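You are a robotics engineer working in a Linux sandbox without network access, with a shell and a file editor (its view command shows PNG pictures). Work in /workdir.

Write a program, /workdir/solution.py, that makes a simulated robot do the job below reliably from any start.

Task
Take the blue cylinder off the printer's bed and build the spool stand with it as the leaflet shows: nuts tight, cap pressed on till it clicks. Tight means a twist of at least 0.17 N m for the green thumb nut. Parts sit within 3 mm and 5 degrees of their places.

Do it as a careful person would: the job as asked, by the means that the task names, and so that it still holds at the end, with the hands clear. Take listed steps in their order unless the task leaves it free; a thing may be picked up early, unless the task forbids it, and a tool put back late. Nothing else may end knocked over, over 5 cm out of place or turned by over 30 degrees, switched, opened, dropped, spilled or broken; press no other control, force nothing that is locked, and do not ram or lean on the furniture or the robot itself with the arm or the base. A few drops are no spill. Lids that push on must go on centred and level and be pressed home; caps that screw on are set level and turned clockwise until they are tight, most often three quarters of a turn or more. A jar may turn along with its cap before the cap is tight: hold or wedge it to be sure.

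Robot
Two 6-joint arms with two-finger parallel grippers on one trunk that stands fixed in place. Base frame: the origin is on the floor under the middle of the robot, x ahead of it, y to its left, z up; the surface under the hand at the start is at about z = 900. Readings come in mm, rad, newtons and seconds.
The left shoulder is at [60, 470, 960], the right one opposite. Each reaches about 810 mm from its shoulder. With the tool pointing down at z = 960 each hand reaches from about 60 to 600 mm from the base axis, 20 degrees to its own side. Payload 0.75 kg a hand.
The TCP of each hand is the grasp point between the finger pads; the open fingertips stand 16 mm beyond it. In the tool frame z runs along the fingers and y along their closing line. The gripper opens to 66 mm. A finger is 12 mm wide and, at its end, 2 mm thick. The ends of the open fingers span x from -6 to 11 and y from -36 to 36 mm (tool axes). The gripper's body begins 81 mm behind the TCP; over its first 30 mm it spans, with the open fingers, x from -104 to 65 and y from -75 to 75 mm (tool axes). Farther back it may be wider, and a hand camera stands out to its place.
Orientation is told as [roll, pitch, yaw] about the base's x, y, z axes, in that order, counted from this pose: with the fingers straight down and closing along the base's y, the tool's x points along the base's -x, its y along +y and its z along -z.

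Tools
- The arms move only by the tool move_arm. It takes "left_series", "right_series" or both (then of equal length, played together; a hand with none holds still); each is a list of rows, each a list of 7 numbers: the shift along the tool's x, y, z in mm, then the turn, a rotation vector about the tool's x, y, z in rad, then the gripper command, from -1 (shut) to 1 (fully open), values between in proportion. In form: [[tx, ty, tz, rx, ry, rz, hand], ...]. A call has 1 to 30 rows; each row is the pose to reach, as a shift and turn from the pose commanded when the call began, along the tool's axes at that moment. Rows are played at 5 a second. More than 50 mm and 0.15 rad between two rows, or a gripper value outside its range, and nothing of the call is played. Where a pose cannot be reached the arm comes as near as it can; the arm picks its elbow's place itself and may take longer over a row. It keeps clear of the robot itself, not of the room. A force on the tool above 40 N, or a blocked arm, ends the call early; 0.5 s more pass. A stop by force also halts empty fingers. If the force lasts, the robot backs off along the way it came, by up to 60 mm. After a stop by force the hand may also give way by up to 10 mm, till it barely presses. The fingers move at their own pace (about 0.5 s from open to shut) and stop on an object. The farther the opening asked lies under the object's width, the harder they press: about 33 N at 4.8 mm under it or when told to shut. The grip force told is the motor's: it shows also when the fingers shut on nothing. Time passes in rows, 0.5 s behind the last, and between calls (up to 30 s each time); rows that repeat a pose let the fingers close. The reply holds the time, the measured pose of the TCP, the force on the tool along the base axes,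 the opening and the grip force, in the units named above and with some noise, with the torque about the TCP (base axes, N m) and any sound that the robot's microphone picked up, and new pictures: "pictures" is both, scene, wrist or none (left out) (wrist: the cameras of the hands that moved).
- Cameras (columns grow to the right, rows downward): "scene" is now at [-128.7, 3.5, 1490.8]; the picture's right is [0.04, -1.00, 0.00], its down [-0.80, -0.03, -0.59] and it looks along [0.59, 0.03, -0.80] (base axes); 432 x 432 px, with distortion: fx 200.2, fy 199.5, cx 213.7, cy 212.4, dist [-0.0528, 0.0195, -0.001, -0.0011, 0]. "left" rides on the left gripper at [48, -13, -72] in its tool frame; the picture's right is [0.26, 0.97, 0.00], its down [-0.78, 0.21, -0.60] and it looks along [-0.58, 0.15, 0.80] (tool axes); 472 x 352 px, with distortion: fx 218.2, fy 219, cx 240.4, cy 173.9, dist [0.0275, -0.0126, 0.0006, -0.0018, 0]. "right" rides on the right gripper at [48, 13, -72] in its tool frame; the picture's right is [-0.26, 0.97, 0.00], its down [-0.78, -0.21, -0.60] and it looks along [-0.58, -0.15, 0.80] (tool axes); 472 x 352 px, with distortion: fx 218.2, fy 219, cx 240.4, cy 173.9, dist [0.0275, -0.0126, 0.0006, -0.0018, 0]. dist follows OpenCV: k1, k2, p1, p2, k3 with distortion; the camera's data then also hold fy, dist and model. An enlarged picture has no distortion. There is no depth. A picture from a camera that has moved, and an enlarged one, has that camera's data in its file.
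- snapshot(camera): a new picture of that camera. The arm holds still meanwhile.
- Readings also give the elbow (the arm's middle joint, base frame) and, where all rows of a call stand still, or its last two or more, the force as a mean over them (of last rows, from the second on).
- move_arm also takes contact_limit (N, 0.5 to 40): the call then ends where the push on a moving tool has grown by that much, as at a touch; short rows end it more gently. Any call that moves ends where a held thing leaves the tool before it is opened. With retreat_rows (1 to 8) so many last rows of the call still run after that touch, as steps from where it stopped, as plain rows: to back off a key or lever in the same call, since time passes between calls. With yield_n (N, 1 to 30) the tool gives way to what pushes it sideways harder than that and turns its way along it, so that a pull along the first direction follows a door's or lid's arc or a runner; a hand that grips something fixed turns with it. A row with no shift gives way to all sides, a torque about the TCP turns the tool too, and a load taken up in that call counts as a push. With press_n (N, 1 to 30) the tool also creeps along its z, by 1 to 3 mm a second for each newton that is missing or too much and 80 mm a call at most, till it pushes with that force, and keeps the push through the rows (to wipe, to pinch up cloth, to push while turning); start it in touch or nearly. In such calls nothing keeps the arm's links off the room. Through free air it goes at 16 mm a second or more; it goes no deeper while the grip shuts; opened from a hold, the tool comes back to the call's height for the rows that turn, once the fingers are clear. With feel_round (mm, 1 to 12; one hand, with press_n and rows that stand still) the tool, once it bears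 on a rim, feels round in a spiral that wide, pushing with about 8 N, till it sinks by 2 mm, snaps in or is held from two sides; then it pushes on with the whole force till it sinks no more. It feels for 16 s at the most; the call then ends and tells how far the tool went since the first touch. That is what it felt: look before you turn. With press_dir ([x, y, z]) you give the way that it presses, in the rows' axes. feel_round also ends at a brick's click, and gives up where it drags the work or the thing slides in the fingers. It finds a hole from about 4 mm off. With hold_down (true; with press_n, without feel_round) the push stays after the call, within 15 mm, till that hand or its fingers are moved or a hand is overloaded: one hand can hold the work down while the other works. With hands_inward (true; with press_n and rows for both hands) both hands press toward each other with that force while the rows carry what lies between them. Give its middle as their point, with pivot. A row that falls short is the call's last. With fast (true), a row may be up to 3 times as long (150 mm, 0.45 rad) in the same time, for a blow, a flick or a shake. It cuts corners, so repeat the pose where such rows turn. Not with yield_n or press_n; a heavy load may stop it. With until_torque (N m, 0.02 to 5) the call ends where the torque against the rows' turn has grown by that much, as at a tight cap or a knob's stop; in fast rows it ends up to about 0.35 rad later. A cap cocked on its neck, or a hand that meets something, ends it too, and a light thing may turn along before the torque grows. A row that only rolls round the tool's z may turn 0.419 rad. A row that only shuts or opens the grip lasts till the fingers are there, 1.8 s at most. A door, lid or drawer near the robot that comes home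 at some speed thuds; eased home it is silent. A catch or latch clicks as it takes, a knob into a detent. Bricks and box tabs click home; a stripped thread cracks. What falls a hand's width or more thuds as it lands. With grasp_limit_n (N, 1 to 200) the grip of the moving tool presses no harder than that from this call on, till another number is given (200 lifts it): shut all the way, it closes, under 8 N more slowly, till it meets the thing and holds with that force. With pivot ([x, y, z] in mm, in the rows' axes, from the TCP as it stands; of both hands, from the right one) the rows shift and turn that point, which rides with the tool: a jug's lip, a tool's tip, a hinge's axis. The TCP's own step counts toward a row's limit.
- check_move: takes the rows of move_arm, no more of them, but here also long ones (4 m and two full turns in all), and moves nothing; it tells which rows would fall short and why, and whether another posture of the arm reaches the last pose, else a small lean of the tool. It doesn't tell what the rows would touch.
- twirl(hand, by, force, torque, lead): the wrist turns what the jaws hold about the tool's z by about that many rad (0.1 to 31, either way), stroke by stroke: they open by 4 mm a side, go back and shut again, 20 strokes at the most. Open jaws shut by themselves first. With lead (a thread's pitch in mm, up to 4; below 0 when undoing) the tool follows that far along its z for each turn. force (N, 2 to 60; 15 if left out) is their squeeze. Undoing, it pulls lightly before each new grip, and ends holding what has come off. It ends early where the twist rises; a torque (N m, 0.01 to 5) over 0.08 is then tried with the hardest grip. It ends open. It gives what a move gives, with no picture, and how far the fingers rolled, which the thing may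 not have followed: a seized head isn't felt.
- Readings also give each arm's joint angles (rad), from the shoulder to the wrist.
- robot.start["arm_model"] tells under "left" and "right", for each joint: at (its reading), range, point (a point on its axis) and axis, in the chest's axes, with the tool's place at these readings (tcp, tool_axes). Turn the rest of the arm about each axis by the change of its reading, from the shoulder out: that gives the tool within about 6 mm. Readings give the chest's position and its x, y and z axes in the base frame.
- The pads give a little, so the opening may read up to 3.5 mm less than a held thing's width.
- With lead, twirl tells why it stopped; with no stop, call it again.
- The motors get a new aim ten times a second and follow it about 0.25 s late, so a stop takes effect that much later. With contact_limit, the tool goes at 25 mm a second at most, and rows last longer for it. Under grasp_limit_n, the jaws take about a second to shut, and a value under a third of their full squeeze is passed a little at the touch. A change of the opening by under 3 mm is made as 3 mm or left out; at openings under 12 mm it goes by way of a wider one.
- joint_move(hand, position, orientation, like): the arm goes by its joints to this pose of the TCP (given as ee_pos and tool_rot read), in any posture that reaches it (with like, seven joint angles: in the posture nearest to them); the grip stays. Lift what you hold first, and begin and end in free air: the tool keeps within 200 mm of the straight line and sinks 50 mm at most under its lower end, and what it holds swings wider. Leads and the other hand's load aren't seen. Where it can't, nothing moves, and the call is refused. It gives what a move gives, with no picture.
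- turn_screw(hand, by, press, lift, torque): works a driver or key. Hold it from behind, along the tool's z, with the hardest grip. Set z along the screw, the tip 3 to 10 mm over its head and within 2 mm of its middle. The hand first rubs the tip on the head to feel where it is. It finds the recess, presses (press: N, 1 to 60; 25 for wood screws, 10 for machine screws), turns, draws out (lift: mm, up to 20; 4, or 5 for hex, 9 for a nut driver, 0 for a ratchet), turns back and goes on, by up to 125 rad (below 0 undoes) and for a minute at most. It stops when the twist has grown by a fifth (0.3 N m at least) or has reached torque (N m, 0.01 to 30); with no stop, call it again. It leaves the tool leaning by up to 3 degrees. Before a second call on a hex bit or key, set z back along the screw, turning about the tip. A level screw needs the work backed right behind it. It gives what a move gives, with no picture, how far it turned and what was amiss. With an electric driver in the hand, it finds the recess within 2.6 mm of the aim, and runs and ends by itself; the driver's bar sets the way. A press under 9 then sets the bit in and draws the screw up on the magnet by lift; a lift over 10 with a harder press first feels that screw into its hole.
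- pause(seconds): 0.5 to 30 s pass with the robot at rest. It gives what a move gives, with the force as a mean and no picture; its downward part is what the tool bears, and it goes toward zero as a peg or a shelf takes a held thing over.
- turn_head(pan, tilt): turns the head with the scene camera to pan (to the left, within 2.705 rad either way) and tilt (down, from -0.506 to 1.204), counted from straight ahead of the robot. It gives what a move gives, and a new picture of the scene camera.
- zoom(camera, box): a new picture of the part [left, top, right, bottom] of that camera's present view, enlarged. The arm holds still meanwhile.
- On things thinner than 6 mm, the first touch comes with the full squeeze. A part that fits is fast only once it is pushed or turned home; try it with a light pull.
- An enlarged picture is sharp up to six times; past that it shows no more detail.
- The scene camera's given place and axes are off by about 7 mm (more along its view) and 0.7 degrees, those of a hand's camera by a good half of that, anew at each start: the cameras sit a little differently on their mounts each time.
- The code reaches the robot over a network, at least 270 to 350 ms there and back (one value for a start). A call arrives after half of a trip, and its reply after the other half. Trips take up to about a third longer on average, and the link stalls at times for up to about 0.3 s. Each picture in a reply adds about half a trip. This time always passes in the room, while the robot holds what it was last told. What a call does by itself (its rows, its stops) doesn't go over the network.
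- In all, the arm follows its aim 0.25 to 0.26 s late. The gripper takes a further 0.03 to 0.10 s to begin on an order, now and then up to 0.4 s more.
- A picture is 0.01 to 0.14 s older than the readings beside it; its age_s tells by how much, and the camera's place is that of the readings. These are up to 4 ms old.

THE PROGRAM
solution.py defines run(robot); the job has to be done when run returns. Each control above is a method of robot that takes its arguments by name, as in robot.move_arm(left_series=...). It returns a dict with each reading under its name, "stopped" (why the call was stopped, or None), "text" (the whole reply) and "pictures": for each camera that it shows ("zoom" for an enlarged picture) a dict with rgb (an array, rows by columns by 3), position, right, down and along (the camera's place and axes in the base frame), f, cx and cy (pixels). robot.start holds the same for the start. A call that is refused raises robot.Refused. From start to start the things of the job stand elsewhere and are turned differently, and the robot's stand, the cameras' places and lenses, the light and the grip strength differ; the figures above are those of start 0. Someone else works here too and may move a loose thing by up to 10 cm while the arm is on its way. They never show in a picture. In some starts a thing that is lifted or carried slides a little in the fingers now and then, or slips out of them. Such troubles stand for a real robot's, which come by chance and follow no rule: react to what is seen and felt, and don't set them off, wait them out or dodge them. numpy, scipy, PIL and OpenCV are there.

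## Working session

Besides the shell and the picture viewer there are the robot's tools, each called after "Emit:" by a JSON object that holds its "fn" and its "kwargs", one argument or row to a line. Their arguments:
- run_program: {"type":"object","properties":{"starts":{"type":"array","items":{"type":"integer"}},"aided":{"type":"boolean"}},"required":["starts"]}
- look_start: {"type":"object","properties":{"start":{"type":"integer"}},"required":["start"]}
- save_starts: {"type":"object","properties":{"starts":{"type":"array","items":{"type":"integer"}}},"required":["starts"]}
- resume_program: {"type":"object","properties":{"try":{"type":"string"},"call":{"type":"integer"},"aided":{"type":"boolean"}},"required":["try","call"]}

Start 0 reads:
time_s: 0.0
left_ee_pos: [268.2, 110.1, 1113.3]
left_tool_rot: [0.01, 0.007, -0.002]
left_ft_force: [1.2, -0.2, -0.4]
left_wrist_torque: [0.05, 0.0, 0.01]
left_opening: 65.9
left_gripper_force: 0.1
left_joint angles: [1.045, 0.234, 0.0, 1.084, 0.002, 1.836, 1.044]
left_elbow: [124.0, 359.9, 1238.1]
right_ee_pos: [268.5, -109.9, 1113.8]
right_tool_rot: [-0.009, 0.005, 0.0]
right_ft_force: [-0.5, -0.7, 0.6]
right_wrist_torque: [0.03, 0.0, -0.01]
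right_opening: 65.9
right_gripper_force: 0.1
right_joint angles: [1.045, 0.236, 0.0, 1.08, 0.0, 1.836, 1.045]
right_elbow: [124.0, -358.8, 1237.9]
chest position: [0.1, -0.0, 959.9]
chest axes: [[1.0, -0.0002, 0.0], [0.0002, 1.0, 0.0], [0.0, 0.0, 1.0]]
head pan, tilt: [0.044, 0.935]
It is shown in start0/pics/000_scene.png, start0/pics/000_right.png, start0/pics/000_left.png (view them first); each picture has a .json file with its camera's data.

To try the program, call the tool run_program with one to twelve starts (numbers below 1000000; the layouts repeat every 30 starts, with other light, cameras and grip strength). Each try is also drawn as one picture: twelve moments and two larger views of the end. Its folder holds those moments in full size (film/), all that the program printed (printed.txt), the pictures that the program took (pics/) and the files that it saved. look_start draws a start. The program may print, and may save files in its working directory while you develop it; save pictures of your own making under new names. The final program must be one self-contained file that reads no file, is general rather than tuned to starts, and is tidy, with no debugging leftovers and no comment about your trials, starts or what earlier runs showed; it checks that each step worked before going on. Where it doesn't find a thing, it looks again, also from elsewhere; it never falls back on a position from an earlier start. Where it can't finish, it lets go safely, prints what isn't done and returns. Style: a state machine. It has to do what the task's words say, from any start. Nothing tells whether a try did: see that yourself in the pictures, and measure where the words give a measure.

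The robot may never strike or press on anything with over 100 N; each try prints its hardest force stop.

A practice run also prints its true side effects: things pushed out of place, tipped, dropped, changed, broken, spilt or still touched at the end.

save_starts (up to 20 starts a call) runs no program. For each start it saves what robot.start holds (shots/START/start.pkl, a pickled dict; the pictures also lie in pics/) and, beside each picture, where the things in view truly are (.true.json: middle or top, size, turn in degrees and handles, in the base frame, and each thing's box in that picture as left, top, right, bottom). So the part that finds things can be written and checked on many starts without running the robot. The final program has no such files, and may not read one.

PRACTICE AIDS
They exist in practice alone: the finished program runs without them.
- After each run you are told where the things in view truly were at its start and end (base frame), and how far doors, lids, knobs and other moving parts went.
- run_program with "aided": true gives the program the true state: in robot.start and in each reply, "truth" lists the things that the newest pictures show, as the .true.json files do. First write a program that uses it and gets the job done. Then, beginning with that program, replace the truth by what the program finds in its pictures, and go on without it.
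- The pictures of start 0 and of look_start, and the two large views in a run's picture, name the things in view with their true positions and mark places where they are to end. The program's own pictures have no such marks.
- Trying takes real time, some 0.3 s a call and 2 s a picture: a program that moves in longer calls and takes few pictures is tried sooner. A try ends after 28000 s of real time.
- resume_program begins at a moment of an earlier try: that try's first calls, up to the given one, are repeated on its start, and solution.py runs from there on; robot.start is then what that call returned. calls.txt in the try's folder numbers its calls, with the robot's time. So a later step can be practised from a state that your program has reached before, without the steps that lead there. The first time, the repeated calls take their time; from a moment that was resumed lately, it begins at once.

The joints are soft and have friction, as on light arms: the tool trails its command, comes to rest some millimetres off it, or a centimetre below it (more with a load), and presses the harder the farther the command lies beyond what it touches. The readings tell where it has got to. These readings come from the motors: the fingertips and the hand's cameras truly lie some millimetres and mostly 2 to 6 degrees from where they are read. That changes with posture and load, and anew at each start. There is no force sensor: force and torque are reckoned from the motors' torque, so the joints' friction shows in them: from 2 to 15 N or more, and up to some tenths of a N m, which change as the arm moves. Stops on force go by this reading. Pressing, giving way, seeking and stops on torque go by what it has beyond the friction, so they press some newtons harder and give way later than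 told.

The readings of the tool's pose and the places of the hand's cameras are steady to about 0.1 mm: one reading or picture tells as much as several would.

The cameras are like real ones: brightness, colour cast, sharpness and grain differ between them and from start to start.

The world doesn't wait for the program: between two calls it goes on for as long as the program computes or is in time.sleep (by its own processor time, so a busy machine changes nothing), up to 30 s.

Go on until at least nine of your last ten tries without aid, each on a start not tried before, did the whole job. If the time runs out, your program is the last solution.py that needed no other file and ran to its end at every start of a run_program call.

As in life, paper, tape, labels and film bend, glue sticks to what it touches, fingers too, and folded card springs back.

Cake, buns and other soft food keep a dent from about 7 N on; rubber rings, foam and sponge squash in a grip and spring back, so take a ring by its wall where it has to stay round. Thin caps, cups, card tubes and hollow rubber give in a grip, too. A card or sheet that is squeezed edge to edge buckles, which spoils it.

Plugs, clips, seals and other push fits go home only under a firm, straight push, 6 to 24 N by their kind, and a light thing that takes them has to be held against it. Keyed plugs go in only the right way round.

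```bash
cd /workdir; ls -laR . | head -50; cat start0/pics/*.json; nproc; free -g; python3 -V; pip list 2>/dev/null
```

```text
.:
total 16
drwxr-xr-x  4 agent agent 4096 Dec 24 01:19 .
drwxr-xr-x 22 root  root  4096 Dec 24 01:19 ..
drwxr-xr-x  2 agent agent 4096 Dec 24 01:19 pics
drwxr-xr-x  3 agent agent 4096 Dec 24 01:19 start0

./pics:
total 8
drwxr-xr-x 2 agent agent 4096 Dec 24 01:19 .
drwxr-xr-x 4 agent agent 4096 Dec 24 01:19 ..

./start0:
total 12
drwxr-xr-x 3 agent agent 4096 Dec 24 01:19 .
drwxr-xr-x 4 agent agent 4096 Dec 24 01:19 ..
drwxr-xr-x 2 agent agent 4096 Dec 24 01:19 pics

./start0/pics:
total 732
drwxr-xr-x 2 agent agent   4096 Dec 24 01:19 .
drwxr-xr-x 3 agent agent   4096 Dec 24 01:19 ..
-rw-r--r-- 1 agent agent    271 Jan  1  1970 000_left.json
-rw-r--r-- 1 agent agent 213797 Jan  1  1970 000_left.png
-rw-r--r-- 1 agent agent    276 Jan  1  1970 000_right.json
-rw-r--r-- 1 agent agent 248923 Jan  1  1970 000_right.png
-rw-r--r-- 1 agent agent    272 Jan  1  1970 000_scene.json
-rw-r--r-- 1 agent agent 258814 Jan  1  1970 000_scene.png
{"position": [219.4, 96.1, 1186.6], "right": [-0.256, 0.9666, 0.0094], "down": [0.7783, 0.2004, 0.595], "along": [0.5732, 0.1597, -0.8037], "f": 218.2, "cx": 240.4, "cy": 173.9, "fy": 219.0, "dist": [0.0275, -0.0126, 0.0006, -0.0018, 0], "model": "radial", "age_s": 0.03}{"position": [220.4, -96.5, 1186.1], "right": [0.2544, 0.967, -0.0101], "down": [0.7777, -0.1983, 0.5966], "along": [0.5749, -0.1596, -0.8025], "f": 218.2, "cx": 240.4, "cy": 173.9, "fy": 219.0, "dist": [0.0275, -0.0126, 0.0006, -0.0018, 0], "model": "radial", "age_s": 0.033}{"position": [-128.7, 3.5, 1490.8], "right": [0.0434, -0.9991, 0.0], "down": [-0.804, -0.0349, -0.5936], "along": [0.593, 0.0258, -0.8048], "f": 200.2, "cx": 213.7, "cy": 212.4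, "fy": 199.5, "dist": [-0.0528, 0.0195, -0.001, -0.0011, 0], "model": "radial", "age_s": 0.041}2
               total        used        free      shared  buff/cache   available
Mem:               3           0           3           0           0           3
Swap:              0           0           0
Python 3.13.15
```

View /workdir/start0/pics/000_scene.png

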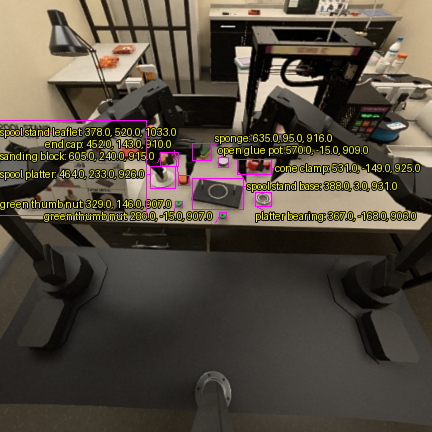

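View /workdir/start0/pics/000_right.png

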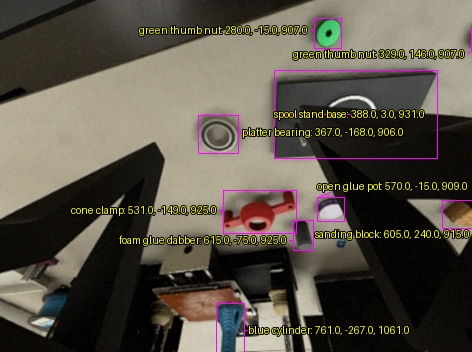

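View /workdir/start0/pics/000_left.png

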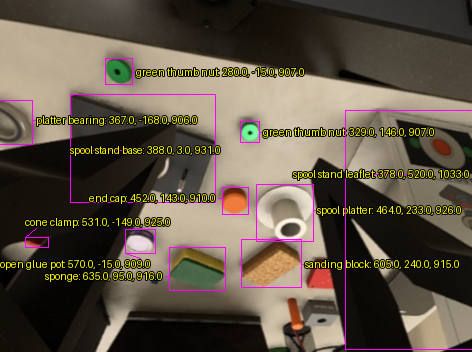

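Emit:
{"fn": "save_starts", "kwargs": {
  "starts": [0,1,2,3,4,5,6,7,8,9,10,11,12,13,14,15,16,17,18,19]
}}

```text
shots/0: start.pkl, pics/000_scene.true.json, pics/000_right.true.json, pics/000_left.true.json
shots/1: start.pkl, pics/000_scene.true.json, pics/000_right.true.json, pics/000_left.true.json
shots/2: start.pkl, pics/000_scene.true.json, pics/000_right.true.json, pics/000_left.true.json
shots/3: start.pkl, pics/000_scene.true.json, pics/000_right.true.json, pics/000_left.true.json
shots/4: start.pkl, pics/000_scene.true.json, pics/000_right.true.json, pics/000_left.true.json
shots/5: start.pkl, pics/000_scene.true.json, pics/000_right.true.json, pics/000_left.true.json
shots/6: start.pkl, pics/000_scene.true.json, pics/000_right.true.json, pics/000_left.true.json
shots/7: start.pkl, pics/000_scene.true.json, pics/000_right.true.json, pics/000_left.true.json
shots/8: start.pkl, pics/000_scene.true.json, pics/000_right.true.json, pics/000_left.true.json
shots/9: start.pkl, pics/000_scene.true.json, pics/000_right.true.json, pics/000_left.true.json
shots/10: start.pkl, pics/000_scene.true.json, pics/000_right.true.json, pics/000_left.true.json
shots/11: start.pkl, pics/000_scene.true.json, pics/000_right.true.json, pics/000_left.true.json
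shots/12: start.pkl, pics/000_scene.true.json, pics/000_right.true.json, pics/000_left.true.json
shots/13: start.pkl, pics/000_scene.true.json, pics/000_right.true.json, pics/000_left.true.json
shots/14: start.pkl, pics/000_scene.true.json, pics/000_right.true.json, pics/000_left.true.json
shots/15: start.pkl, pics/000_scene.true.json, pics/000_right.true.json, pics/000_left.true.json
shots/16: start.pkl, pics/000_scene.true.json, pics/000_right.true.json, pics/000_left.true.json
shots/17: start.pkl, pics/000_scene.true.json, pics/000_right.true.json, pics/000_left.true.json
shots/18: start.pkl, pics/000_scene.true.json, pics/000_right.true.json, pics/000_left.true.json
shots/19: start.pkl, pics/000_scene.true.json, pics/000_right.true.json, pics/000_left.true.json
```

Emit:
{"fn": "look_start", "kwargs": {
  "start": 1
}}

```text
time_s: 0.0
left_ee_pos: [289.8, 204.3, 1114.8]
left_tool_rot: [0.007, 0.006, 0.0]
left_ft_force: [0.6, 0.1, -0.4]
left_wrist_torque: [-0.03, 0.0, 0.01]
left_opening: 66.1
left_gripper_force: 0.0
left_joint angles: [0.857, -0.005, 0.0, 1.395, 0.0, 1.761, 0.857]
left_elbow: [98.1, 426.0, 1259.9]
right_ee_pos: [283.6, -61.9, 1112.9]
right_tool_rot: [-0.012, 0.006, 0.0]
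right_ft_force: [-0.3, -0.9, -1.3]
right_wrist_torque: [0.04, -0.02, -0.03]
right_opening: 66.1
right_gripper_force: 0.1
right_joint angles: [1.07, 0.475, 0.0, 0.71, 0.0, 1.969, 1.068]
right_elbow: [151.0, -302.9, 1199.9]
chest position: [0.1, 0.2, 960.0]
chest axes: [[1.0, 0.0, 0.0], [0.0, 1.0, 0.0], [0.0, 0.0, 1.0]]
head pan, tilt: [-0.056, 0.984]
pictures: runs/002_start1/pics/000_scene.png, runs/002_start1/pics/000_right.png, runs/002_start1/pics/000_left.png
```

```bash
cd /workdir; cat shots/0/pics/*.true.json; python3 -c "
import pickle
s=pickle.load(open('shots/0/start.pkl','rb'))
for k,v in s.items():
    if k=='pictures':
        for c,p in v.items(): print(c,{a:(b if a!='rgb' else b.shape) for a,b in p.items()})
    else: print(k,repr(v))
"; python3 -c "import cv2,scipy,numpy;print(cv2.__version__,scipy.__version__,numpy.__version__)"; python3 -c "import matplotlib"; python3 -c "import torch"; python3 -c "import mujoco"; which gcc
```

```text
{"time_s": 0.0, "things": [{"name": "spool stand base", "centre": [388.0, 3.0, 931.0], "size": [180.0, 110.0, 63.0], "yaw": -102.0, "tilt": 0, "foot_top_z": [900.0, 963.0], "box": [70, 94, 215, 202]}, {"name": "blue cylinder", "centre": [761.0, -267.0, 1061.0], "size": [62.0, 62.0, 136.0], "yaw": -143.0, "tilt": 0, "foot_top_z": [993.0, 1129.0]}, {"name": "cone clamp", "centre": [531.0, -149.0, 925.0], "size": [143.0, 62.0, 50.0], "yaw": 101.0, "tilt": 0, "foot_top_z": [900.0, 950.0], "box": [25, 237, 48, 247]}, {"name": "platter bearing", "centre": [367.0, -168.0, 906.0], "size": [55.0, 54.0, 12.0], "yaw": 125.0, "tilt": 0, "foot_top_z": [900.0, 912.0], "box": [-3, 100, 32, 144]}, {"name": "spool platter", "centre": [464.0, 233.0, 926.0], "size": [100.0, 98.0, 52.0], "yaw": 89.0, "tilt": 0, "foot_top_z": [900.0, 952.0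], "box": [256, 184, 313, 241]}, {"name": "green thumb nut", "centre": [329.0, 146.0, 907.0], "size": [25.0, 25.0, 15.0], "yaw": -84.0, "tilt": 0, "foot_top_z": [900.0, 915.0], "box": [240, 121, 259, 142]}, {"name": "green thumb nut", "centre": [280.0, -15.0, 907.0], "size": [25.0, 25.0, 15.0], "yaw": -165.0, "tilt": 0, "foot_top_z": [900.0, 915.0], "box": [105, 58, 132, 84]}, {"name": "end cap", "centre": [452.0, 143.0, 910.0], "size": [42.0, 42.0, 21.0], "yaw": -169.0, "tilt": 0, "foot_top_z": [900.0, 921.0], "box": [222, 187, 248, 214]}, {"name": "open glue pot", "centre": [570.0, -15.0, 909.0], "size": [46.0, 46.0, 18.0], "yaw": -90.0, "tilt": 0, "foot_top_z": [900.0, 918.0], "box": [125, 229, 155, 253]}, {"name": "foam glue dabber", "centre": [615.0, -75.0, 925.0], "corners": [[629.0, -79.0, 916.0], [619.0, -61.0, 921.0], [601.0, -71.0, 921.0], [611.0, -89.0, 916.0]], "top_z": 952.0}, {"name": "sanding block", "centre": [605.0, 240.0, 915.0], "size": [110.0, 62.0, 30.0], "yaw": -32.0, "tilt": 0, "foot_top_z": [900.0, 930.0], "box": [241, 239, 301, 287]}, {"name": "sponge", "centre": [635.0, 95.0, 916.0], "corners": [[682.0, 121.0, 903.0], [629.0, 148.0, 903.0], [588.0, 69.0, 929.0], [641.0, 41.0, 903.0]], "top_z": 932.0, "box": [169, 247, 225, 290]}, {"name": "spool stand leaflet", "centre": [378.0, 520.0, 1033.0], "size": [420.0, 193.0, 265.0], "yaw": -91.0, "tilt": 0, "foot_top_z": [900.0, 1165.0], "box": [345, 110, 481, 349]}]}{"time_s": 0.0, "things": [{"name": "spool stand base", "centre": [388.0, 3.0, 931.0], "size": [180.0, 110.0, 63.0], "yaw": -102.0, "tilt": 0, "foot_top_z": [900.0, 963.0], "box": [274, 70, 437, 158]}, {"name": "blue cylinder", "centre": [761.0, -267.0, 1061.0], "size": [62.0, 62.0, 136.0], "yaw": -143.0, "tilt": 0, "foot_top_z": [993.0, 1129.0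], "box": [216, 303, 244, 355]}, {"name": "cone clamp", "centre": [531.0, -149.0, 925.0], "size": [143.0, 62.0, 50.0], "yaw": 101.0, "tilt": 0, "foot_top_z": [900.0, 950.0], "box": [223, 190, 296, 233]}, {"name": "platter bearing", "centre": [367.0, -168.0, 906.0], "size": [55.0, 54.0, 12.0], "yaw": 125.0, "tilt": 0, "foot_top_z": [900.0, 912.0], "box": [198, 115, 238, 153]}, {"name": "spool platter", "centre": [464.0, 233.0, 926.0], "size": [100.0, 98.0, 52.0], "yaw": 89.0, "tilt": 0, "foot_top_z": [900.0, 952.0]}, {"name": "green thumb nut", "centre": [329.0, 146.0, 907.0], "size": [25.0, 25.0, 15.0], "yaw": -84.0, "tilt": 0, "foot_top_z": [900.0, 915.0], "box": [471, 29, 480, 51]}, {"name": "green thumb nut", "centre": [280.0, -15.0, 907.0], "size": [25.0, 25.0, 15.0], "yaw": -165.0, "tilt": 0, "foot_top_z": [900.0, 915.0], "box": [314, 18, 341, 48]}, {"name": "end cap", "centre": [452.0, 143.0, 910.0], "size": [42.0, 42.0, 21.0], "yaw": -169.0, "tilt": 0, "foot_top_z": [900.0, 921.0]}, {"name": "open glue pot", "centre": [570.0, -15.0, 909.0], "size": [46.0, 46.0, 18.0], "yaw": -90.0, "tilt": 0, "foot_top_z": [900.0, 918.0], "box": [317, 197, 344, 221]}, {"name": "foam glue dabber", "centre": [615.0, -75.0, 925.0], "corners": [[629.0, -79.0, 916.0], [619.0, -61.0, 921.0], [601.0, -71.0, 921.0], [611.0, -89.0, 916.0]], "top_z": 952.0, "box": [293, 220, 313, 250]}, {"name": "sanding block", "centre": [605.0, 240.0, 915.0], "size": [110.0, 62.0, 30.0], "yaw": -32.0, "tilt": 0, "foot_top_z": [900.0, 930.0], "box": [442, 200, 477, 228]}, {"name": "sponge", "centre": [635.0, 95.0, 916.0], "corners": [[682.0, 121.0, 903.0], [629.0, 148.0, 903.0], [588.0, 69.0, 929.0], [641.0, 41.0, 903.0]], "top_z": 932.0}, {"name": "spool stand leaflet", "centre": [378.0, 520.0, 1033.0], "size":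 [420.0, 193.0, 265.0], "yaw": -91.0, "tilt": 0, "foot_top_z": [900.0, 1165.0]}]}{"time_s": 0.0, "things": [{"name": "spool stand base", "centre": [388.0, 3.0, 931.0], "size": [180.0, 110.0, 63.0], "yaw": -102.0, "tilt": 0, "foot_top_z": [900.0, 963.0], "box": [192, 178, 243, 209]}, {"name": "blue cylinder", "centre": [761.0, -267.0, 1061.0], "size": [62.0, 62.0, 136.0], "yaw": -143.0, "tilt": 0, "foot_top_z": [993.0, 1129.0]}, {"name": "cone clamp", "centre": [531.0, -149.0, 925.0], "size": [143.0, 62.0, 50.0], "yaw": 101.0, "tilt": 0, "foot_top_z": [900.0, 950.0], "box": [237, 159, 271, 174]}, {"name": "platter bearing", "centre": [367.0, -168.0, 906.0], "size": [55.0, 54.0, 12.0], "yaw": 125.0, "tilt": 0, "foot_top_z": [900.0, 912.0], "box": [255, 192, 271, 206]}, {"name": "spool platter", "centre": [464.0, 233.0, 926.0], "size": [100.0, 98.0, 52.0], "yaw": 89.0, "tilt": 0, "foot_top_z": [900.0, 952.0], "box": [150, 166, 175, 188]}, {"name": "green thumb nut", "centre": [329.0, 146.0, 907.0], "size": [25.0, 25.0, 15.0], "yaw": -84.0, "tilt": 0, "foot_top_z": [900.0, 915.0], "box": [175, 201, 182, 207]}, {"name": "green thumb nut", "centre": [280.0, -15.0, 907.0], "size": [25.0, 25.0, 15.0], "yaw": -165.0, "tilt": 0, "foot_top_z": [900.0, 915.0], "box": [219, 212, 226, 219]}, {"name": "end cap", "centre": [452.0, 143.0, 910.0], "size": [42.0, 42.0, 21.0], "yaw": -169.0, "tilt": 0, "foot_top_z": [900.0, 921.0], "box": [178, 175, 189, 185]}, {"name": "open glue pot", "centre": [570.0, -15.0, 909.0], "size": [46.0, 46.0, 18.0], "yaw": -90.0, "tilt": 0, "foot_top_z": [900.0, 918.0], "box": [218, 157, 228, 167]}, {"name": "foam glue dabber", "centre": [615.0, -75.0, 925.0], "corners": [[629.0, -79.0, 916.0], [619.0, -61.0, 921.0], [601.0, -71.0, 921.0], [611.0, -89.0, 916.0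]], "top_z": 952.0}, {"name": "sanding block", "centre": [605.0, 240.0, 915.0], "size": [110.0, 62.0, 30.0], "yaw": -32.0, "tilt": 0, "foot_top_z": [900.0, 930.0], "box": [160, 152, 178, 166]}, {"name": "sponge", "centre": [635.0, 95.0, 916.0], "corners": [[682.0, 121.0, 903.0], [629.0, 148.0, 903.0], [588.0, 69.0, 929.0], [641.0, 41.0, 903.0]], "top_z": 932.0, "box": [192, 143, 211, 160]}, {"name": "spool stand leaflet", "centre": [378.0, 520.0, 1033.0], "size": [420.0, 193.0, 265.0], "yaw": -91.0, "tilt": 0, "foot_top_z": [900.0, 1165.0], "box": [-11, 120, 146, 215]}]}stopped None
text 'time_s: 0.0\nleft_ee_pos: [268.2, 110.1, 1113.3]\nleft_tool_rot: [0.01, 0.007, -0.002]\nleft_ft_force: [1.2, -0.2, -0.4]\nleft_wrist_torque: [0.05, 0.0, 0.01]\nleft_opening: 65.9\nleft_gripper_force: 0.1\nleft_joint angles: [1.045, 0.234, 0.0, 1.084, 0.002, 1.836, 1.044]\nleft_elbow: [124.0, 359.9, 1238.1]\nright_ee_pos: [268.5, -109.9, 1113.8]\nright_tool_rot: [-0.009, 0.005, 0.0]\nright_ft_force: [-0.5, -0.7, 0.6]\nright_wrist_torque: [0.03, 0.0, -0.01]\nright_opening: 65.9\nright_gripper_force: 0.1\nright_joint angles: [1.045, 0.236, 0.0, 1.08, 0.0, 1.836, 1.045]\nright_elbow: [124.0, -358.8, 1237.9]\nchest position: [0.1, -0.0, 959.9]\nchest axes: [[1.0, -0.0002, 0.0], [0.0002, 1.0, 0.0], [0.0, 0.0, 1.0]]\nhead pan, tilt: [0.044, 0.935]'
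time_s 0.0
left_ee_pos [268.2, 110.1, 1113.3]
left_tool_rot [0.01, 0.007, -0.002]
left_ft_force [1.2, -0.2, -0.4]
left_wrist_torque [0.05, 0.0, 0.01]
left_opening 65.9
left_gripper_force 0.1
left_joint angles [1.045, 0.234, 0.0, 1.084, 0.002, 1.836, 1.044]
left_elbow [124.0, 359.9, 1238.1]
right_ee_pos [268.5, -109.9, 1113.8]
right_tool_rot [-0.009, 0.005, 0.0]
right_ft_force [-0.5, -0.7, 0.6]
right_wrist_torque [0.03, 0.0, -0.01]
right_opening 65.9
right_gripper_force 0.1
right_joint angles [1.045, 0.236, 0.0, 1.08, 0.0, 1.836, 1.045]
right_elbow [124.0, -358.8, 1237.9]
chest position [0.1, -0.0, 959.9]
chest axes [[1.0, -0.0002, 0.0], [0.0002, 1.0, 0.0], [0.0, 0.0, 1.0]]
head pan, tilt [0.044, 0.935]
scene {'position': array([-128.7,    3.5, 1490.8]), 'right': array([ 0.0434, -0.9991,  0.    ]), 'down': array([-0.804 , -0.0349, -0.5936]), 'along': array([ 0.593 ,  0.0258, -0.8048]), 'f': 200.2, 'cx': 213.7, 'cy': 212.4, 'fy': 199.5, 'dist': array([-0.0528,  0.0195, -0.001 , -0.0011,  0.    ]), 'model': 'radial', 'age_s': 0.041, 'rgb': (432, 432, 3)}
right {'position': array([ 220.4,  -96.5, 1186.1]), 'right': array([ 0.2544,  0.967 , -0.0101]), 'down': array([ 0.7777, -0.1983,  0.5966]), 'along': array([ 0.5749, -0.1596, -0.8025]), 'f': 218.2, 'cx': 240.4, 'cy': 173.9, 'fy': 219.0, 'dist': array([ 0.0275, -0.0126,  0.0006, -0.0018,  0.    ]), 'model': 'radial', 'age_s': 0.033, 'rgb': (352, 472, 3)}
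left {'position': array([ 219.4,   96.1, 1186.6]), 'right': array([-0.256 ,  0.9666,  0.0094]), 'down': array([0.7783, 0.2004, 0.595 ]), 'along': array([ 0.5732,  0.1597, -0.8037]), 'f': 218.2, 'cx': 240.4, 'cy': 173.9, 'fy': 219.0, 'dist': array([ 0.0275, -0.0126,  0.0006, -0.0018,  0.    ]), 'model': 'radial', 'age_s': 0.03, 'rgb': (352, 472, 3)}
arm_model {'left': {'at': [1.04545, 0.2337, 0.0, 1.08455, 0.00175, 1.83556, 1.04388], 'range': [[-3.05433, 3.05433], [-1.81514, 1.22173], [0.0, 0.0], [0.03491, 3.10669], [-3.05433, 3.05433], [-1.8326, 2.19911], [-3.05433, 3.05433]], 'point': [[60.0, 470.0, -48.0], [60.0, 470.0, 0.0], [60.0, 470.0, 0.0], [123.9, 359.8, 278.1], [221.0, 192.2, 328.0], [269.6, 108.5, 353.0], [268.8, 109.5, 248.3]], 'axis': [[0.0, 0.0, -1.0], [0.8651, 0.5015, 0.0], [0.0, 0.0, 0.0], [0.8651, 0.5015, 0.0], [-0.4856, 0.8377, -0.2499], [0.8654, 0.5011, -0.0018], [0.0076, -0.0097, 0.9999]], 'slides': [False, False, False, False, False, False, False], 'tcp': [268.1, 110.4, 153.3], 'tool_axes': [[-1.0, 0.0012, 0.0068], [0.0013, 1.0, 0.0097], [-0.0068, 0.0097, -0.9999]]}, 'right': {'at': [1.04598, 0.2351, 0.0, 1.08053, 0.0007, 1.83644, 1.0451], 'range': [[-3.05433, 3.05433], [-1.81514, 1.22173], [0.0, 0.0], [0.03491, 3.10669], [-3.05433, 3.05433], [-1.8326, 2.19911], [-3.05433, 3.05433]], 'point': [[60.0, -470.0, -48.1], [60.0, -470.0, 0.0], [60.0, -470.0, 0.0], [124.0, -359.4, 277.9], [221.0, -192.0, 328.4], [269.5, -108.2, 353.6], [268.9, -109.1, 248.9]], 'axis': [[0.0, 0.0, 1.0], [-0.8654, 0.5011, 0.0], [0.0, 0.0, 0.0], [-0.8654, 0.5011, 0.0], [0.4848, 0.8374, 0.2525], [-0.8655, 0.5009, 0.0006], [-0.0058, -0.0087, -0.9999]], 'slides': [False, False, False, False, False, False, False], 'tcp': [268.4, -110.0, 153.9], 'tool_axes': [[-1.0, -0.0001, 0.005],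 [-0.0002, 1.0, -0.0087], [-0.005, -0.0087, -1.0]]}}
4.12.0 1.16.1 2.3.5Traceback (most recent call last):
  File "<string>", line 1, in <module>
    import matplotlib
ModuleNotFoundError: No module named 'matplotlib'
Traceback (most recent call last):
  File "<string>", line 1, in <module>
    import torch
ModuleNotFoundError: No module named 'torch'
which: no gcc in (/usr/local/sbin:/usr/local/bin:/usr/sbin:/usr/bin:/sbin:/bin)
```

Emit:
{"fn": "save_starts", "kwargs": {
  "starts": [20,21,22,23,24,25,26,27,28,29]
}}

```text
shots/20: start.pkl, pics/000_scene.true.json, pics/000_right.true.json, pics/000_left.true.json
shots/21: start.pkl, pics/000_scene.true.json, pics/000_right.true.json, pics/000_left.true.json
shots/22: start.pkl, pics/000_scene.true.json, pics/000_right.true.json, pics/000_left.true.json
shots/23: start.pkl, pics/000_scene.true.json, pics/000_right.true.json, pics/000_left.true.json
shots/24: start.pkl, pics/000_scene.true.json, pics/000_right.true.json, pics/000_left.true.json
shots/25: start.pkl, pics/000_scene.true.json, pics/000_right.true.json, pics/000_left.true.json
shots/26: start.pkl, pics/000_scene.true.json, pics/000_right.true.json, pics/000_left.true.json
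shots/27: start.pkl, pics/000_scene.true.json, pics/000_right.true.json, pics/000_left.true.json
shots/28: start.pkl, pics/000_scene.true.json, pics/000_right.true.json, pics/000_left.true.json
shots/29: start.pkl, pics/000_scene.true.json, pics/000_right.true.json, pics/000_left.true.json
```

View /workdir/runs/002_start1/pics/000_scene.png

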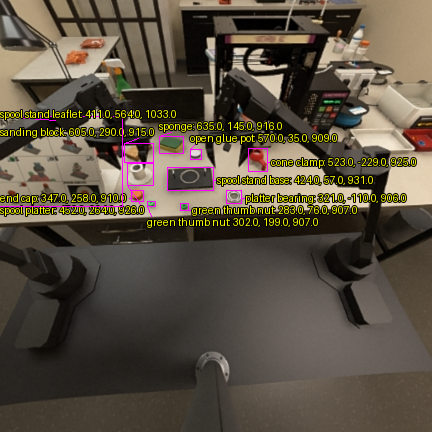

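```bash
cd /workdir; mkdir -p dev; cat > dev/layouts.py <<'E'
import json,pickle,collections
D=collections.defaultdict(list)
for s in range(30):
    t=json.load(open(f'shots/{s}/pics/000_scene.true.json'))['things']
    for o in t: D[o['name']].append((s,o['centre'],o.get('size'),o.get('yaw'),o.get('tilt')))
for k,v in D.items():
    print(k)
    if k in('sponge','sanding block','foam glue dabber','open glue pot','spool stand leaflet'): v=v[:8]
    print('  '+'; '.join(f"{s}:{[int(x) for x in c]} {y and int(y)}" for s,c,sz,y,t in v), set(tuple(x[2] or ()) for x in v), set(x[4] for x in v))
for s in range(0,30,3):
    st=pickle.load(open(f'shots/{s}/start.pkl','rb'))
    print(s,st['left_ee_pos'],st['right_ee_pos'],st['chest position'],st['head pan, tilt'],st['pictures']['scene']['position'],st['pictures']['scene']['f'],st['pictures']['left']['f'],st['pictures']['right']['f'],st['pictures']['left']['rgb'].shape)
E
python3 dev/layouts.py
cat > solution.py <<'E'
import numpy as np
def run(robot):
    r=robot.turn_head(pan=0.75,tilt=0.6)
    print(r['text'])
    r=robot.move_arm(left_series=[[10*i,-5*i,0,0,0,0,1] for i in range(1,8)],pictures='both')
    print(r['text'])
    r=robot.zoom(camera='scene',box=[130,140,300,310])
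    print(r['text'], {k:v for k,v in r['pictures']['zoom'].items() if k!='rgb'}, r['pictures']['zoom']['rgb'].shape)
    r=robot.zoom(camera='left',box=[332,100,472,240])
    print(r['text'], {k:v for k,v in r['pictures']['zoom'].items() if k!='rgb'}, r['pictures']['zoom']['rgb'].shape)
    r=robot.turn_head(pan=-0.3,tilt=0.5)
    r=robot.zoom(camera='scene',box=[150,140,290,280])
E
```

```text
spool stand base
  0:[388, 3, 931] -102; 1:[424, 57, 931] -88; 2:[415, -80, 931] -90; 3:[416, -120, 931] 92; 4:[408, 84, 931] -92; 5:[412, -16, 931] -93; 6:[397, -124, 931] -80; 7:[465, 20, 931] -90; 8:[445, 70, 931] -88; 9:[396, 13, 931] -85; 10:[440, 25, 931] -95; 11:[415, 70, 931] -90; 12:[422, -20, 931] 1; 13:[407, 44, 931] -90; 14:[399, -38, 931] 102; 15:[427, -41, 931] -89; 16:[368, -139, 931] -91; 17:[510, 60, 931] -85; 18:[454, -40, 931] 77; 19:[422, 42, 931] 106; 20:[397, 143, 931] -80; 21:[520, -11, 931] 87; 22:[436, 44, 931] -68; 23:[408, 35, 931] 69; 24:[480, 28, 931] -96; 25:[426, -109, 931] -93; 26:[446, -10, 931] -82; 27:[490, 112, 931] -94; 28:[426, 67, 931] 102; 29:[434, 31, 931] 102 {(180.0, 110.0, 63.0)} {0}
blue cylinder
  0:[761, -267, 1061] -143; 1:[776, -209, 1062] -56; 2:[737, -421, 1061] -103; 3:[779, -367, 1061] 32; 4:[727, -237, 1061] -142; 5:[766, -282, 1061] -26; 6:[720, -394, 1061] -48; 7:[827, -318, 1061] -79; 8:[696, -283, 1061] -37; 9:[696, -358, 1061] 158; 10:[772, -298, 1061] 114; 11:[766, -291, 1061] -100; 12:[693, -290, 1061] 89; 13:[736, -276, 1061] -90; 14:[751, -327, 1061] 5; 15:[792, -305, 1062] 166; 16:[745, -480, 1061] -106; 17:[800, -272, 1061] -96; 18:[778, -358, 1061] -178; 19:[756, -208, 1061] 3; 20:[757, -162, 1061] -104; 21:[818, -310, 1061] -124; 22:[721, -255, 1061] -100; 23:[768, -221, 1061] 125; 24:[823, -331, 1061] -84; 25:[778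, -386, 1061] 86; 26:[748, -281, 1061] -111; 27:[744, -233, 1061] -69; 28:[784, -220, 1061] 108; 29:[749, -274, 1061] -75 {(62.0, 62.0, 136.0)} {0, 1}
cone clamp
  0:[531, -149, 925] 101; 1:[523, -229, 925] -157; 2:[440, -380, 925] -45; 3:[536, -391, 925] -133; 4:[453, -180, 925] 79; 5:[488, -240, 925] -65; 6:[533, -365, 925] -144; 7:[474, -146, 925] 10; 8:[461, -206, 925] -142; 9:[475, -214, 925] -85; 10:[473, -298, 925] 159; 11:[531, -218, 925] 166; 12:[469, -285, 925] 10; 13:[431, -235, 925] 161; 14:[461, -333, 925] 12; 15:[485, -267, 925] 35; 16:[481, -451, 925] -64; 17:[550, -217, 925] -18; 18:[451, -320, 925] 156; 19:[531, -180, 925] 20; 20:[519, -105, 925] -83; 21:[555, -331, 925] 96; 22:[519, -262, 925] -20; 23:[508, -277, 925] 39; 24:[522, -169, 925] 163; 25:[497, -395, 925] -129; 26:[539, -276, 925] -47; 27:[531, -100, 925] -30; 28:[505, -232, 925] 72; 29:[535, -141, 925] -164 {(143.0, 62.0, 50.0)} {0}
platter bearing
  0:[367, -168, 906] 125; 1:[321, -110, 906] 100; 2:[335, -230, 906] -141; 3:[349, -271, 906] 103; 4:[293, 15, 906] -136; 5:[332, -165, 906] 129; 6:[349, -313, 906] 65; 7:[498, -365, 906] 162; 8:[312, -114, 906] 179; 9:[331, -183, 906] 9; 10:[309, -188, 906] -107; 11:[315, 249, 906] -174; 12:[362, -160, 906] -162; 13:[290, -15, 906] -167; 14:[401, -211, 906] -138; 15:[356, -199, 906] -17; 16:[467, -291, 906] 77; 17:[361, 28, 906] -118; 18:[367, -211, 906] -111; 19:[373, -184, 906] 142; 20:[356, -24, 906] -90; 21:[378, -267, 906] 2; 22:[385, -113, 906] 135; 23:[448, -126, 906] -53; 24:[477, -303, 906] -2; 25:[554, -249, 906] 17; 26:[300, -38, 906] 126; 27:[362, 17, 906] -85; 28:[280, 88, 906] 98; 29:[297, -100, 906] 102 {(55.0, 54.0, 12.0)} {0}
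spool platter
  0:[464, 233, 926] 89; 1:[452, 264, 926] -1; 2:[404, 116, 926] -126; 3:[404, 118, 926] -88; 4:[461, 257, 926] -104; 5:[455, 169, 926] -144; 6:[457, 111, 926] 176; 7:[479, 186, 926] 80; 8:[440, 232, 926] -88; 9:[401, 186, 926] 92; 10:[453, 217, 926] 169; 11:[432, 269, 926] 66; 12:[444, 206, 926] 4; 13:[417, 243, 926] -66; 14:[423, 151, 926] 169; 15:[460, 163, 926] -89; 16:[349, 77, 926] 156; 17:[502, 248, 926] -80; 18:[466, 144, 926] 80; 19:[460, 215, 926] -83; 20:[398, 351, 926] -95; 21:[505, 180, 926] -109; 22:[458, 215, 926] -90; 23:[425, 223, 926] 156; 24:[519, 226, 926] 93; 25:[518, 119, 926] 92; 26:[435, 271, 926] -75; 27:[498, 289, 926] 5; 28:[450, 243, 926] -100; 29:[464, 215, 926] -85 {(100.0, 98.0, 52.0)} {0}
green thumb nut
  0:[329, 146, 907] -84; 0:[280, -15, 907] -165; 1:[283, 76, 907] 77; 1:[302, 199, 907] -67; 2:[511, -196, 907] 130; 2:[306, -133, 907] 103; 3:[515, -226, 907] -45; 3:[308, -103, 907] 66; 4:[318, -56, 907] -5; 4:[500, 152, 907] -105; 5:[507, 65, 907] -111; 5:[293, -241, 907] -90; 6:[306, 68, 907] 129; 6:[535, -32, 907] -34; 7:[457, -258, 907] -89; 7:[360, -107, 907] 170; 8:[343, 90, 907] 43; 8:[537, -53, 907] -154; 9:[394, -118, 907] -169; 9:[286, -81, 907] 173; 10:[304, 186, 907] 53; 10:[518, -106, 907] 62; 11:[357, -118, 907] -63; 11:[518, 112, 907] -30; 12:[414, 98, 907] 39; 12:[349, -269, 907] -159; 13:[506, 102, 907] 131; 13:[405, -94, 907] -156; 14:[293, -47, 907] 157; 14:[477, -192, 907] 60; 15:[338, -265, 907] 121; 15:[535, 50, 907] -82; 16:[480, -142, 907] 99; 16:[327, -340, 907] -114; 17:[342, -133, 907] -52; 17:[382, 180, 907] -115; 18:[334, 170, 907] -25; 18:[341, 26, 907] -94; 19:[280, 214, 907] -5; 19:[311, 109, 907] 136; 20:[269, 51, 907] 108; 20:[327, -94, 907] -109; 21:[385, -121, 907] -14; 21:[346, 181, 907]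 -34; 22:[404, 319, 907] 106; 22:[486, -117, 907] -147; 23:[288, 187, 907] -16; 23:[341, -130, 907] 176; 24:[354, -89, 907] 6; 24:[358, 110, 907] -70; 25:[390, 124, 907] 8; 25:[364, -277, 907] 29; 26:[366, 133, 907] 30; 26:[343, -203, 907] -91; 27:[395, 175, 907] 143; 27:[495, -230, 907] 175; 28:[327, 221, 907] 71; 28:[371, -116, 907] -49; 29:[311, 42, 907] -162; 29:[367, 257, 907] -147 {(25.0, 25.0, 15.0)} {0}
end cap
  0:[452, 143, 910] -169; 1:[347, 258, 910] 78; 2:[285, 6, 910] -25; 3:[501, 161, 910] 4; 4:[321, 273, 910] -111; 5:[310, 13, 910] 100; 6:[358, 160, 910] -146; 7:[365, 243, 910] 141; 8:[321, 278, 910] 117; 9:[298, 184, 910] 101; 10:[297, 106, 910] 158; 11:[510, 51, 910] 10; 12:[326, 88, 910] 55; 13:[304, 158, 910] -56; 14:[296, 152, 910] 87; 15:[301, 70, 910] -10; 16:[491, 6, 910] 81; 17:[395, 294, 910] 105; 18:[328, 111, 910] 177; 19:[295, -55, 910] 125; 20:[298, 326, 910] -64; 21:[341, 10, 910] 92; 22:[305, 241, 910] 106; 23:[534, 100, 910] 96; 24:[418, 211, 910] -96; 25:[547, -103, 910] 136; 26:[325, 227, 910] -18; 27:[370, 269, 910] 171; 28:[434, -106, 910] 57; 29:[353, 172, 910] -101 {(42.0, 42.0, 21.0)} {0}
open glue pot
  0:[570, -15, 909] -90; 1:[570, 35, 909] -90; 2:[570, -115, 909] -90; 3:[570, -115, 909] -90; 4:[570, 35, 909] -90; 5:[570, -15, 909] -90; 6:[570, -115, 909] -90; 7:[620, -15, 909] -90 {(46.0, 46.0, 18.0)} {0}
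foam glue dabber
  0:[615, -75, 925] None; 1:[615, -25, 925] None; 2:[615, -175, 925] None; 3:[615, -175, 925] None; 4:[615, -25, 925] None; 5:[615, -75, 925] None; 6:[615, -175, 925] None; 7:[665, -75, 925] None {()} {None}
sanding block
  0:[605, 240, 915] -32; 1:[605, 290, 915] -32; 3:[605, 140, 915] -32; 4:[605, 290, 915] -32; 5:[605, 240, 915] -32; 6:[605, 140, 915] -32; 8:[605, 290, 915] -32; 9:[605, 240, 915] -32 {(110.0, 62.0, 30.0)} {0}
sponge
  0:[635, 95, 916] None; 1:[635, 145, 916] None; 3:[635, -5, 916] None; 4:[635, 145, 916] None; 5:[635, 95, 916] None; 6:[635, -5, 916] None; 8:[635, 145, 916] None; 9:[635, 95, 916] None {()} {None}
spool stand leaflet
  0:[378, 520, 1033] -91; 1:[411, 564, 1033] -92; 2:[385, 423, 1033] -91; 3:[400, 420, 1033] -90; 4:[400, 570, 1033] -90; 6:[408, 417, 1033] -89; 9:[399, 520, 1033] -87; 10:[372, 511, 1033] -92 {(420.0, 193.0, 265.0)} {0}
cable chain
  2:[705, -363, 1229] None; 3:[705, -363, 1229] None; 5:[705, -263, 1229] None; 6:[705, -363, 1229] None; 10:[705, -263, 1229] None; 12:[705, -263, 1229] None; 14:[705, -313, 1229] None; 16:[705, -413, 1229] None; 18:[705, -313, 1229] None; 20:[705, -113, 1229] None; 26:[705, -213, 1229] None {()} {None}
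printed base plate
  2:[630, 300, 909] -86 {(120.0, 85.0, 18.0)} {0}
print bed
  6:[747, -422, 984] None {()} {None}
0 [268.2, 110.1, 1113.3] [268.5, -109.9, 1113.8] [0.1, -0.0, 959.9] [0.044, 0.935] [-128.7    3.5 1490.8] 200.2 218.2 218.2 (352, 472, 3)
3 [286.0, 50.9, 1114.2] [313.4, -277.8, 1143.3] [-0.0, 0.2, 960.0] [-0.195, 0.63] [-114.8  -18.2 1517.4] 177.4 218.2 218.2 (352, 472, 3)
6 [278.5, 82.0, 1113.6] [352.6, -302.5, 1114.8] [-0.0, -0.1, 960.0] [-0.129, 0.85] [-124.1  -10.8 1497.7] 208.1 218.2 218.2 (352, 472, 3)
9 [270.9, 104.7, 1113.6] [266.9, -114.4, 1113.9] [0.1, -0.0, 960.0] [0.091, 0.693] [-115.9    8.3 1511.5] 220.9 218.2 218.2 (352, 472, 3)
12 [287.7, 42.0, 1113.8] [298.7, -191.4, 1115.2] [0.0, 0.0, 959.9] [-0.054, 0.705] [-116.1   -4.9 1510.5] 239.0 218.2 218.2 (352, 472, 3)
15 [266.2, 115.3, 1114.2] [272.4, -100.3, 1114.3] [-0.0, -0.1, 960.0] [-0.122, 0.82] [-122.4  -10.4 1500.3] 222.0 218.2 218.2 (352, 472, 3)
18 [277.5, 85.0, 1114.6] [291.8, -200.7, 1115.4] [0.2, 0.0, 960.1] [-0.148, 0.641] [-114.4  -13.8 1516.4] 198.4 218.2 218.2 (352, 472, 3)
21 [262.1, 125.0, 1115.3] [274.9, -93.2, 1114.3] [-0.0, -0.0, 960.1] [-0.147, 0.656] [-114.9  -13.5 1514.9] 240.1 218.2 218.2 (352, 472, 3)
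24 [259.6, 130.6, 1145.0] [284.3, -58.8, 1113.0] [0.1, 0.1, 960.0] [-0.014, 0.588] [-1.1140e+02 -1.3000e+00  1.5214e+03] 173.9 218.2 218.2 (352, 472, 3)
27 [269.4, 108.0, 1113.5] [278.1, -82.4, 1113.9] [-0.0, -0.1, 960.0] [-0.023, 0.742] [-117.8   -2.  1507. ] 197.6 218.2 218.2 (352, 472, 3)
```

Emit:
{"fn": "run_program", "kwargs": {
  "starts": [0],
  "aided": true
}}

```text
start 0: the program ran to its end; ended at 8 s after 6 calls; force stops 0; side effects: none; picture: runs/004_start0/film.png
truly, at the start (base frame, mm): spool stand base middle [388.0, 3.0, 931.0], turned -102.0 degrees; blue cylinder middle [761.0, -267.0, 1061.0], turned -143.0 degrees; cone clamp middle [531.0, -149.0, 925.0], turned 101.0 degrees; platter bearing middle [367.0, -168.0, 906.0], turned 125.0 degrees; spool platter middle [464.0, 233.0, 926.0], turned 89.0 degrees; green thumb nut middle [329.0, 146.0, 907.0], turned -84.0 degrees; green thumb nut middle [280.0, -15.0, 907.0], turned -165.0 degrees; end cap middle [452.0, 143.0, 910.0], turned -169.0 degrees; open glue pot middle [570.0, -15.0, 909.0], turned -90.0 degrees; foam glue dabber middle [615.0, -75.0, 925.0]; sanding block middle [605.0, 240.0, 915.0], turned -32.0 degrees; sponge middle [635.0, 95.0, 916.0]; spool stand leaflet middle [378.0, 520.0, 1033.0], turned -91.0 degrees
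truly, at the end (base frame, mm): spool stand base middle [388.0, 3.0, 931.0], turned -102.0 degrees; blue cylinder middle [761.0, -267.0, 1061.0], turned -143.0 degrees; cone clamp middle [531.0, -149.0, 925.0], turned 101.0 degrees; platter bearing middle [367.0, -168.0, 906.0], turned 125.0 degrees; spool platter middle [464.0, 233.0, 926.0], turned 89.0 degrees; green thumb nut middle [329.0, 146.0, 907.0], turned -84.0 degrees; green thumb nut middle [280.0, -15.0, 907.0], turned -165.0 degrees; end cap middle [452.0, 143.0, 910.0], turned -169.0 degrees; open glue pot middle [570.0, -15.0, 909.0], turned -90.0 degrees; foam glue dabber middle [615.0, -75.0, 925.0]
time_s: 1.6
left_ee_pos: [268.1, 110.1, 1113.4]
left_tool_rot: [0.008, 0.007, -0.002]
left_ft_force: [-0.9, 2.6, -3.9]
left_wrist_torque: [-0.07, -0.06, -0.03]
left_opening: 65.9
left_gripper_force: 0.1
left_joint angles: [1.045, 0.234, 0.0, 1.084, 0.002, 1.836, 1.044]
left_elbow: [124.0, 359.9, 1238.1]
right_ee_pos: [268.4, -109.8, 1113.9]
right_tool_rot: [-0.009, 0.005, 0.0]
right_ft_force: [-2.0, -2.0, -2.9]
right_wrist_torque: [0.12, -0.13, 0.06]
right_opening: 65.9
right_gripper_force: 0.0
right_joint angles: [1.045, 0.236, 0.0, 1.08, 0.002, 1.836, 1.045]
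right_elbow: [124.0, -358.8, 1237.9]
chest position: [0.1, -0.0, 959.9]
chest axes: [[1.0, 0.0, 0.0], [0.0, 1.0, 0.0], [0.0, 0.0, 1.0]]
head pan, tilt: [0.752, 0.602]
time_s: 4.0
left_ee_pos: [197.7, 76.5, 1112.5]
left_tool_rot: [0.012, 0.005, -0.002]
left_ft_force: [-2.9, 10.1, -7.7]
left_wrist_torque: [-0.23, -0.04, -0.03]
left_opening: 65.9
left_gripper_force: 0.0
left_joint angles: [1.232, 0.241, 0.0, 1.077, 0.002, 1.838, 1.23]
left_elbow: [102.9, 348.0, 1237.2]
right_ee_pos: [268.5, -109.8, 1114.0]
right_tool_rot: [-0.009, 0.005, 0.0]
right_ft_force: [-0.6, -1.6, -2.1]
right_wrist_torque: [0.05, -0.14, -0.03]
right_opening: 65.9
right_gripper_force: 0.1
right_joint angles: [1.045, 0.236, 0.0, 1.08, 0.002, 1.838, 1.045]
right_elbow: [124.0, -358.8, 1237.9]
left joints allow a turn about the tool's z of: [4.189, -1.745]
chest position: [0.1, -0.0, 959.9]
chest axes: [[1.0, 0.0, 0.0], [0.0, 1.0, 0.0], [0.0, 0.0, 1.0]]
head pan, tilt: [0.752, 0.602]
2.48 times; it has an f, cx and cy of its own {'position': array([-137.5,   65. , 1520. ]), 'right': array([ 0.683 , -0.7305,  0.    ]), 'down': array([-0.4133, -0.3864, -0.8245]), 'along': array([ 0.6023,  0.5631, -0.5658]), 'f': 497.3, 'cx': 212.1, 'cy': 183.1, 'age_s': 0.034} (432, 432, 3)
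2.53 times; it has an f, cx and cy of its own {'position': array([ 148.6,   61.7, 1185.7]), 'right': array([-0.2554,  0.9668,  0.0114]), 'down': array([0.7778, 0.1985, 0.5964]), 'along': array([ 0.5743,  0.1611, -0.8026]), 'f': 551.6, 'cx': -131.5, 'cy': 185.2, 'age_s': 0.033} (351, 472, 3)
```

```bash
cd /workdir; ls -R runs/004_start0; cat runs/004_start0/calls.txt; cat > dev/mont.py <<'E'
import sys,cv2,numpy as np
def mont(files,out,cols=3,scale=1.0,labels=True):
    ims=[cv2.imread(f) if isinstance(f,str) else f for f in files]
    ims=[cv2.resize(i,None,fx=scale,fy=scale,interpolation=cv2.INTER_CUBIC if scale>1 else cv2.INTER_AREA) for i in ims]
    h=max(i.shape[0] for i in ims);w=max(i.shape[1] for i in ims)
    rows=(len(ims)+cols-1)//cols
    M=np.zeros((rows*h,cols*w,3),np.uint8)
    for k,i in enumerate(ims):
        if labels and isinstance(files[k],str): cv2.putText(i,files[k].split('/')[-1][:-4],(2,12),0,0.4,(0,255,255),1)
        M[k//cols*h:k//cols*h+i.shape[0],k%cols*w:k%cols*w+i.shape[1]]=i
    cv2.imwrite(out,M)
if __name__=='__main__':
    mont(sys.argv[3:],'/tmp/m.png',int(sys.argv[1]),float(sys.argv[2]))
E
python3 dev/mont.py 3 1 runs/004_start0/pics/00[1-9]*.png
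```

```text
runs/004_start0:
calls.txt
film
film.png
pics
printed.txt
solution.py

runs/004_start0/film:
00_0s.png
01_0s.png
02_2s.png
03_2s.png
04_2s.png
05_4s.png
06_4s.png
07_7s.png
08_7s.png
09_7s.png
10_8s.png
11_8s.png

runs/004_start0/pics:
000_left.json
000_left.png
000_right.json
000_right.png
000_scene.json
000_scene.png
001_scene.json
001_scene.png
002_left.json
002_left.png
002_scene.json
002_scene.png
003_zoom.json
003_zoom.png
004_zoom.json
004_zoom.png
005_scene.json
005_scene.png
006_zoom.json
006_zoom.png
1 1.6 s turn_head
2 4.0 s move_arm
3 4.5 s zoom
4 5.0 s zoom
5 7.1 s turn_head
6 7.5 s zoom
```

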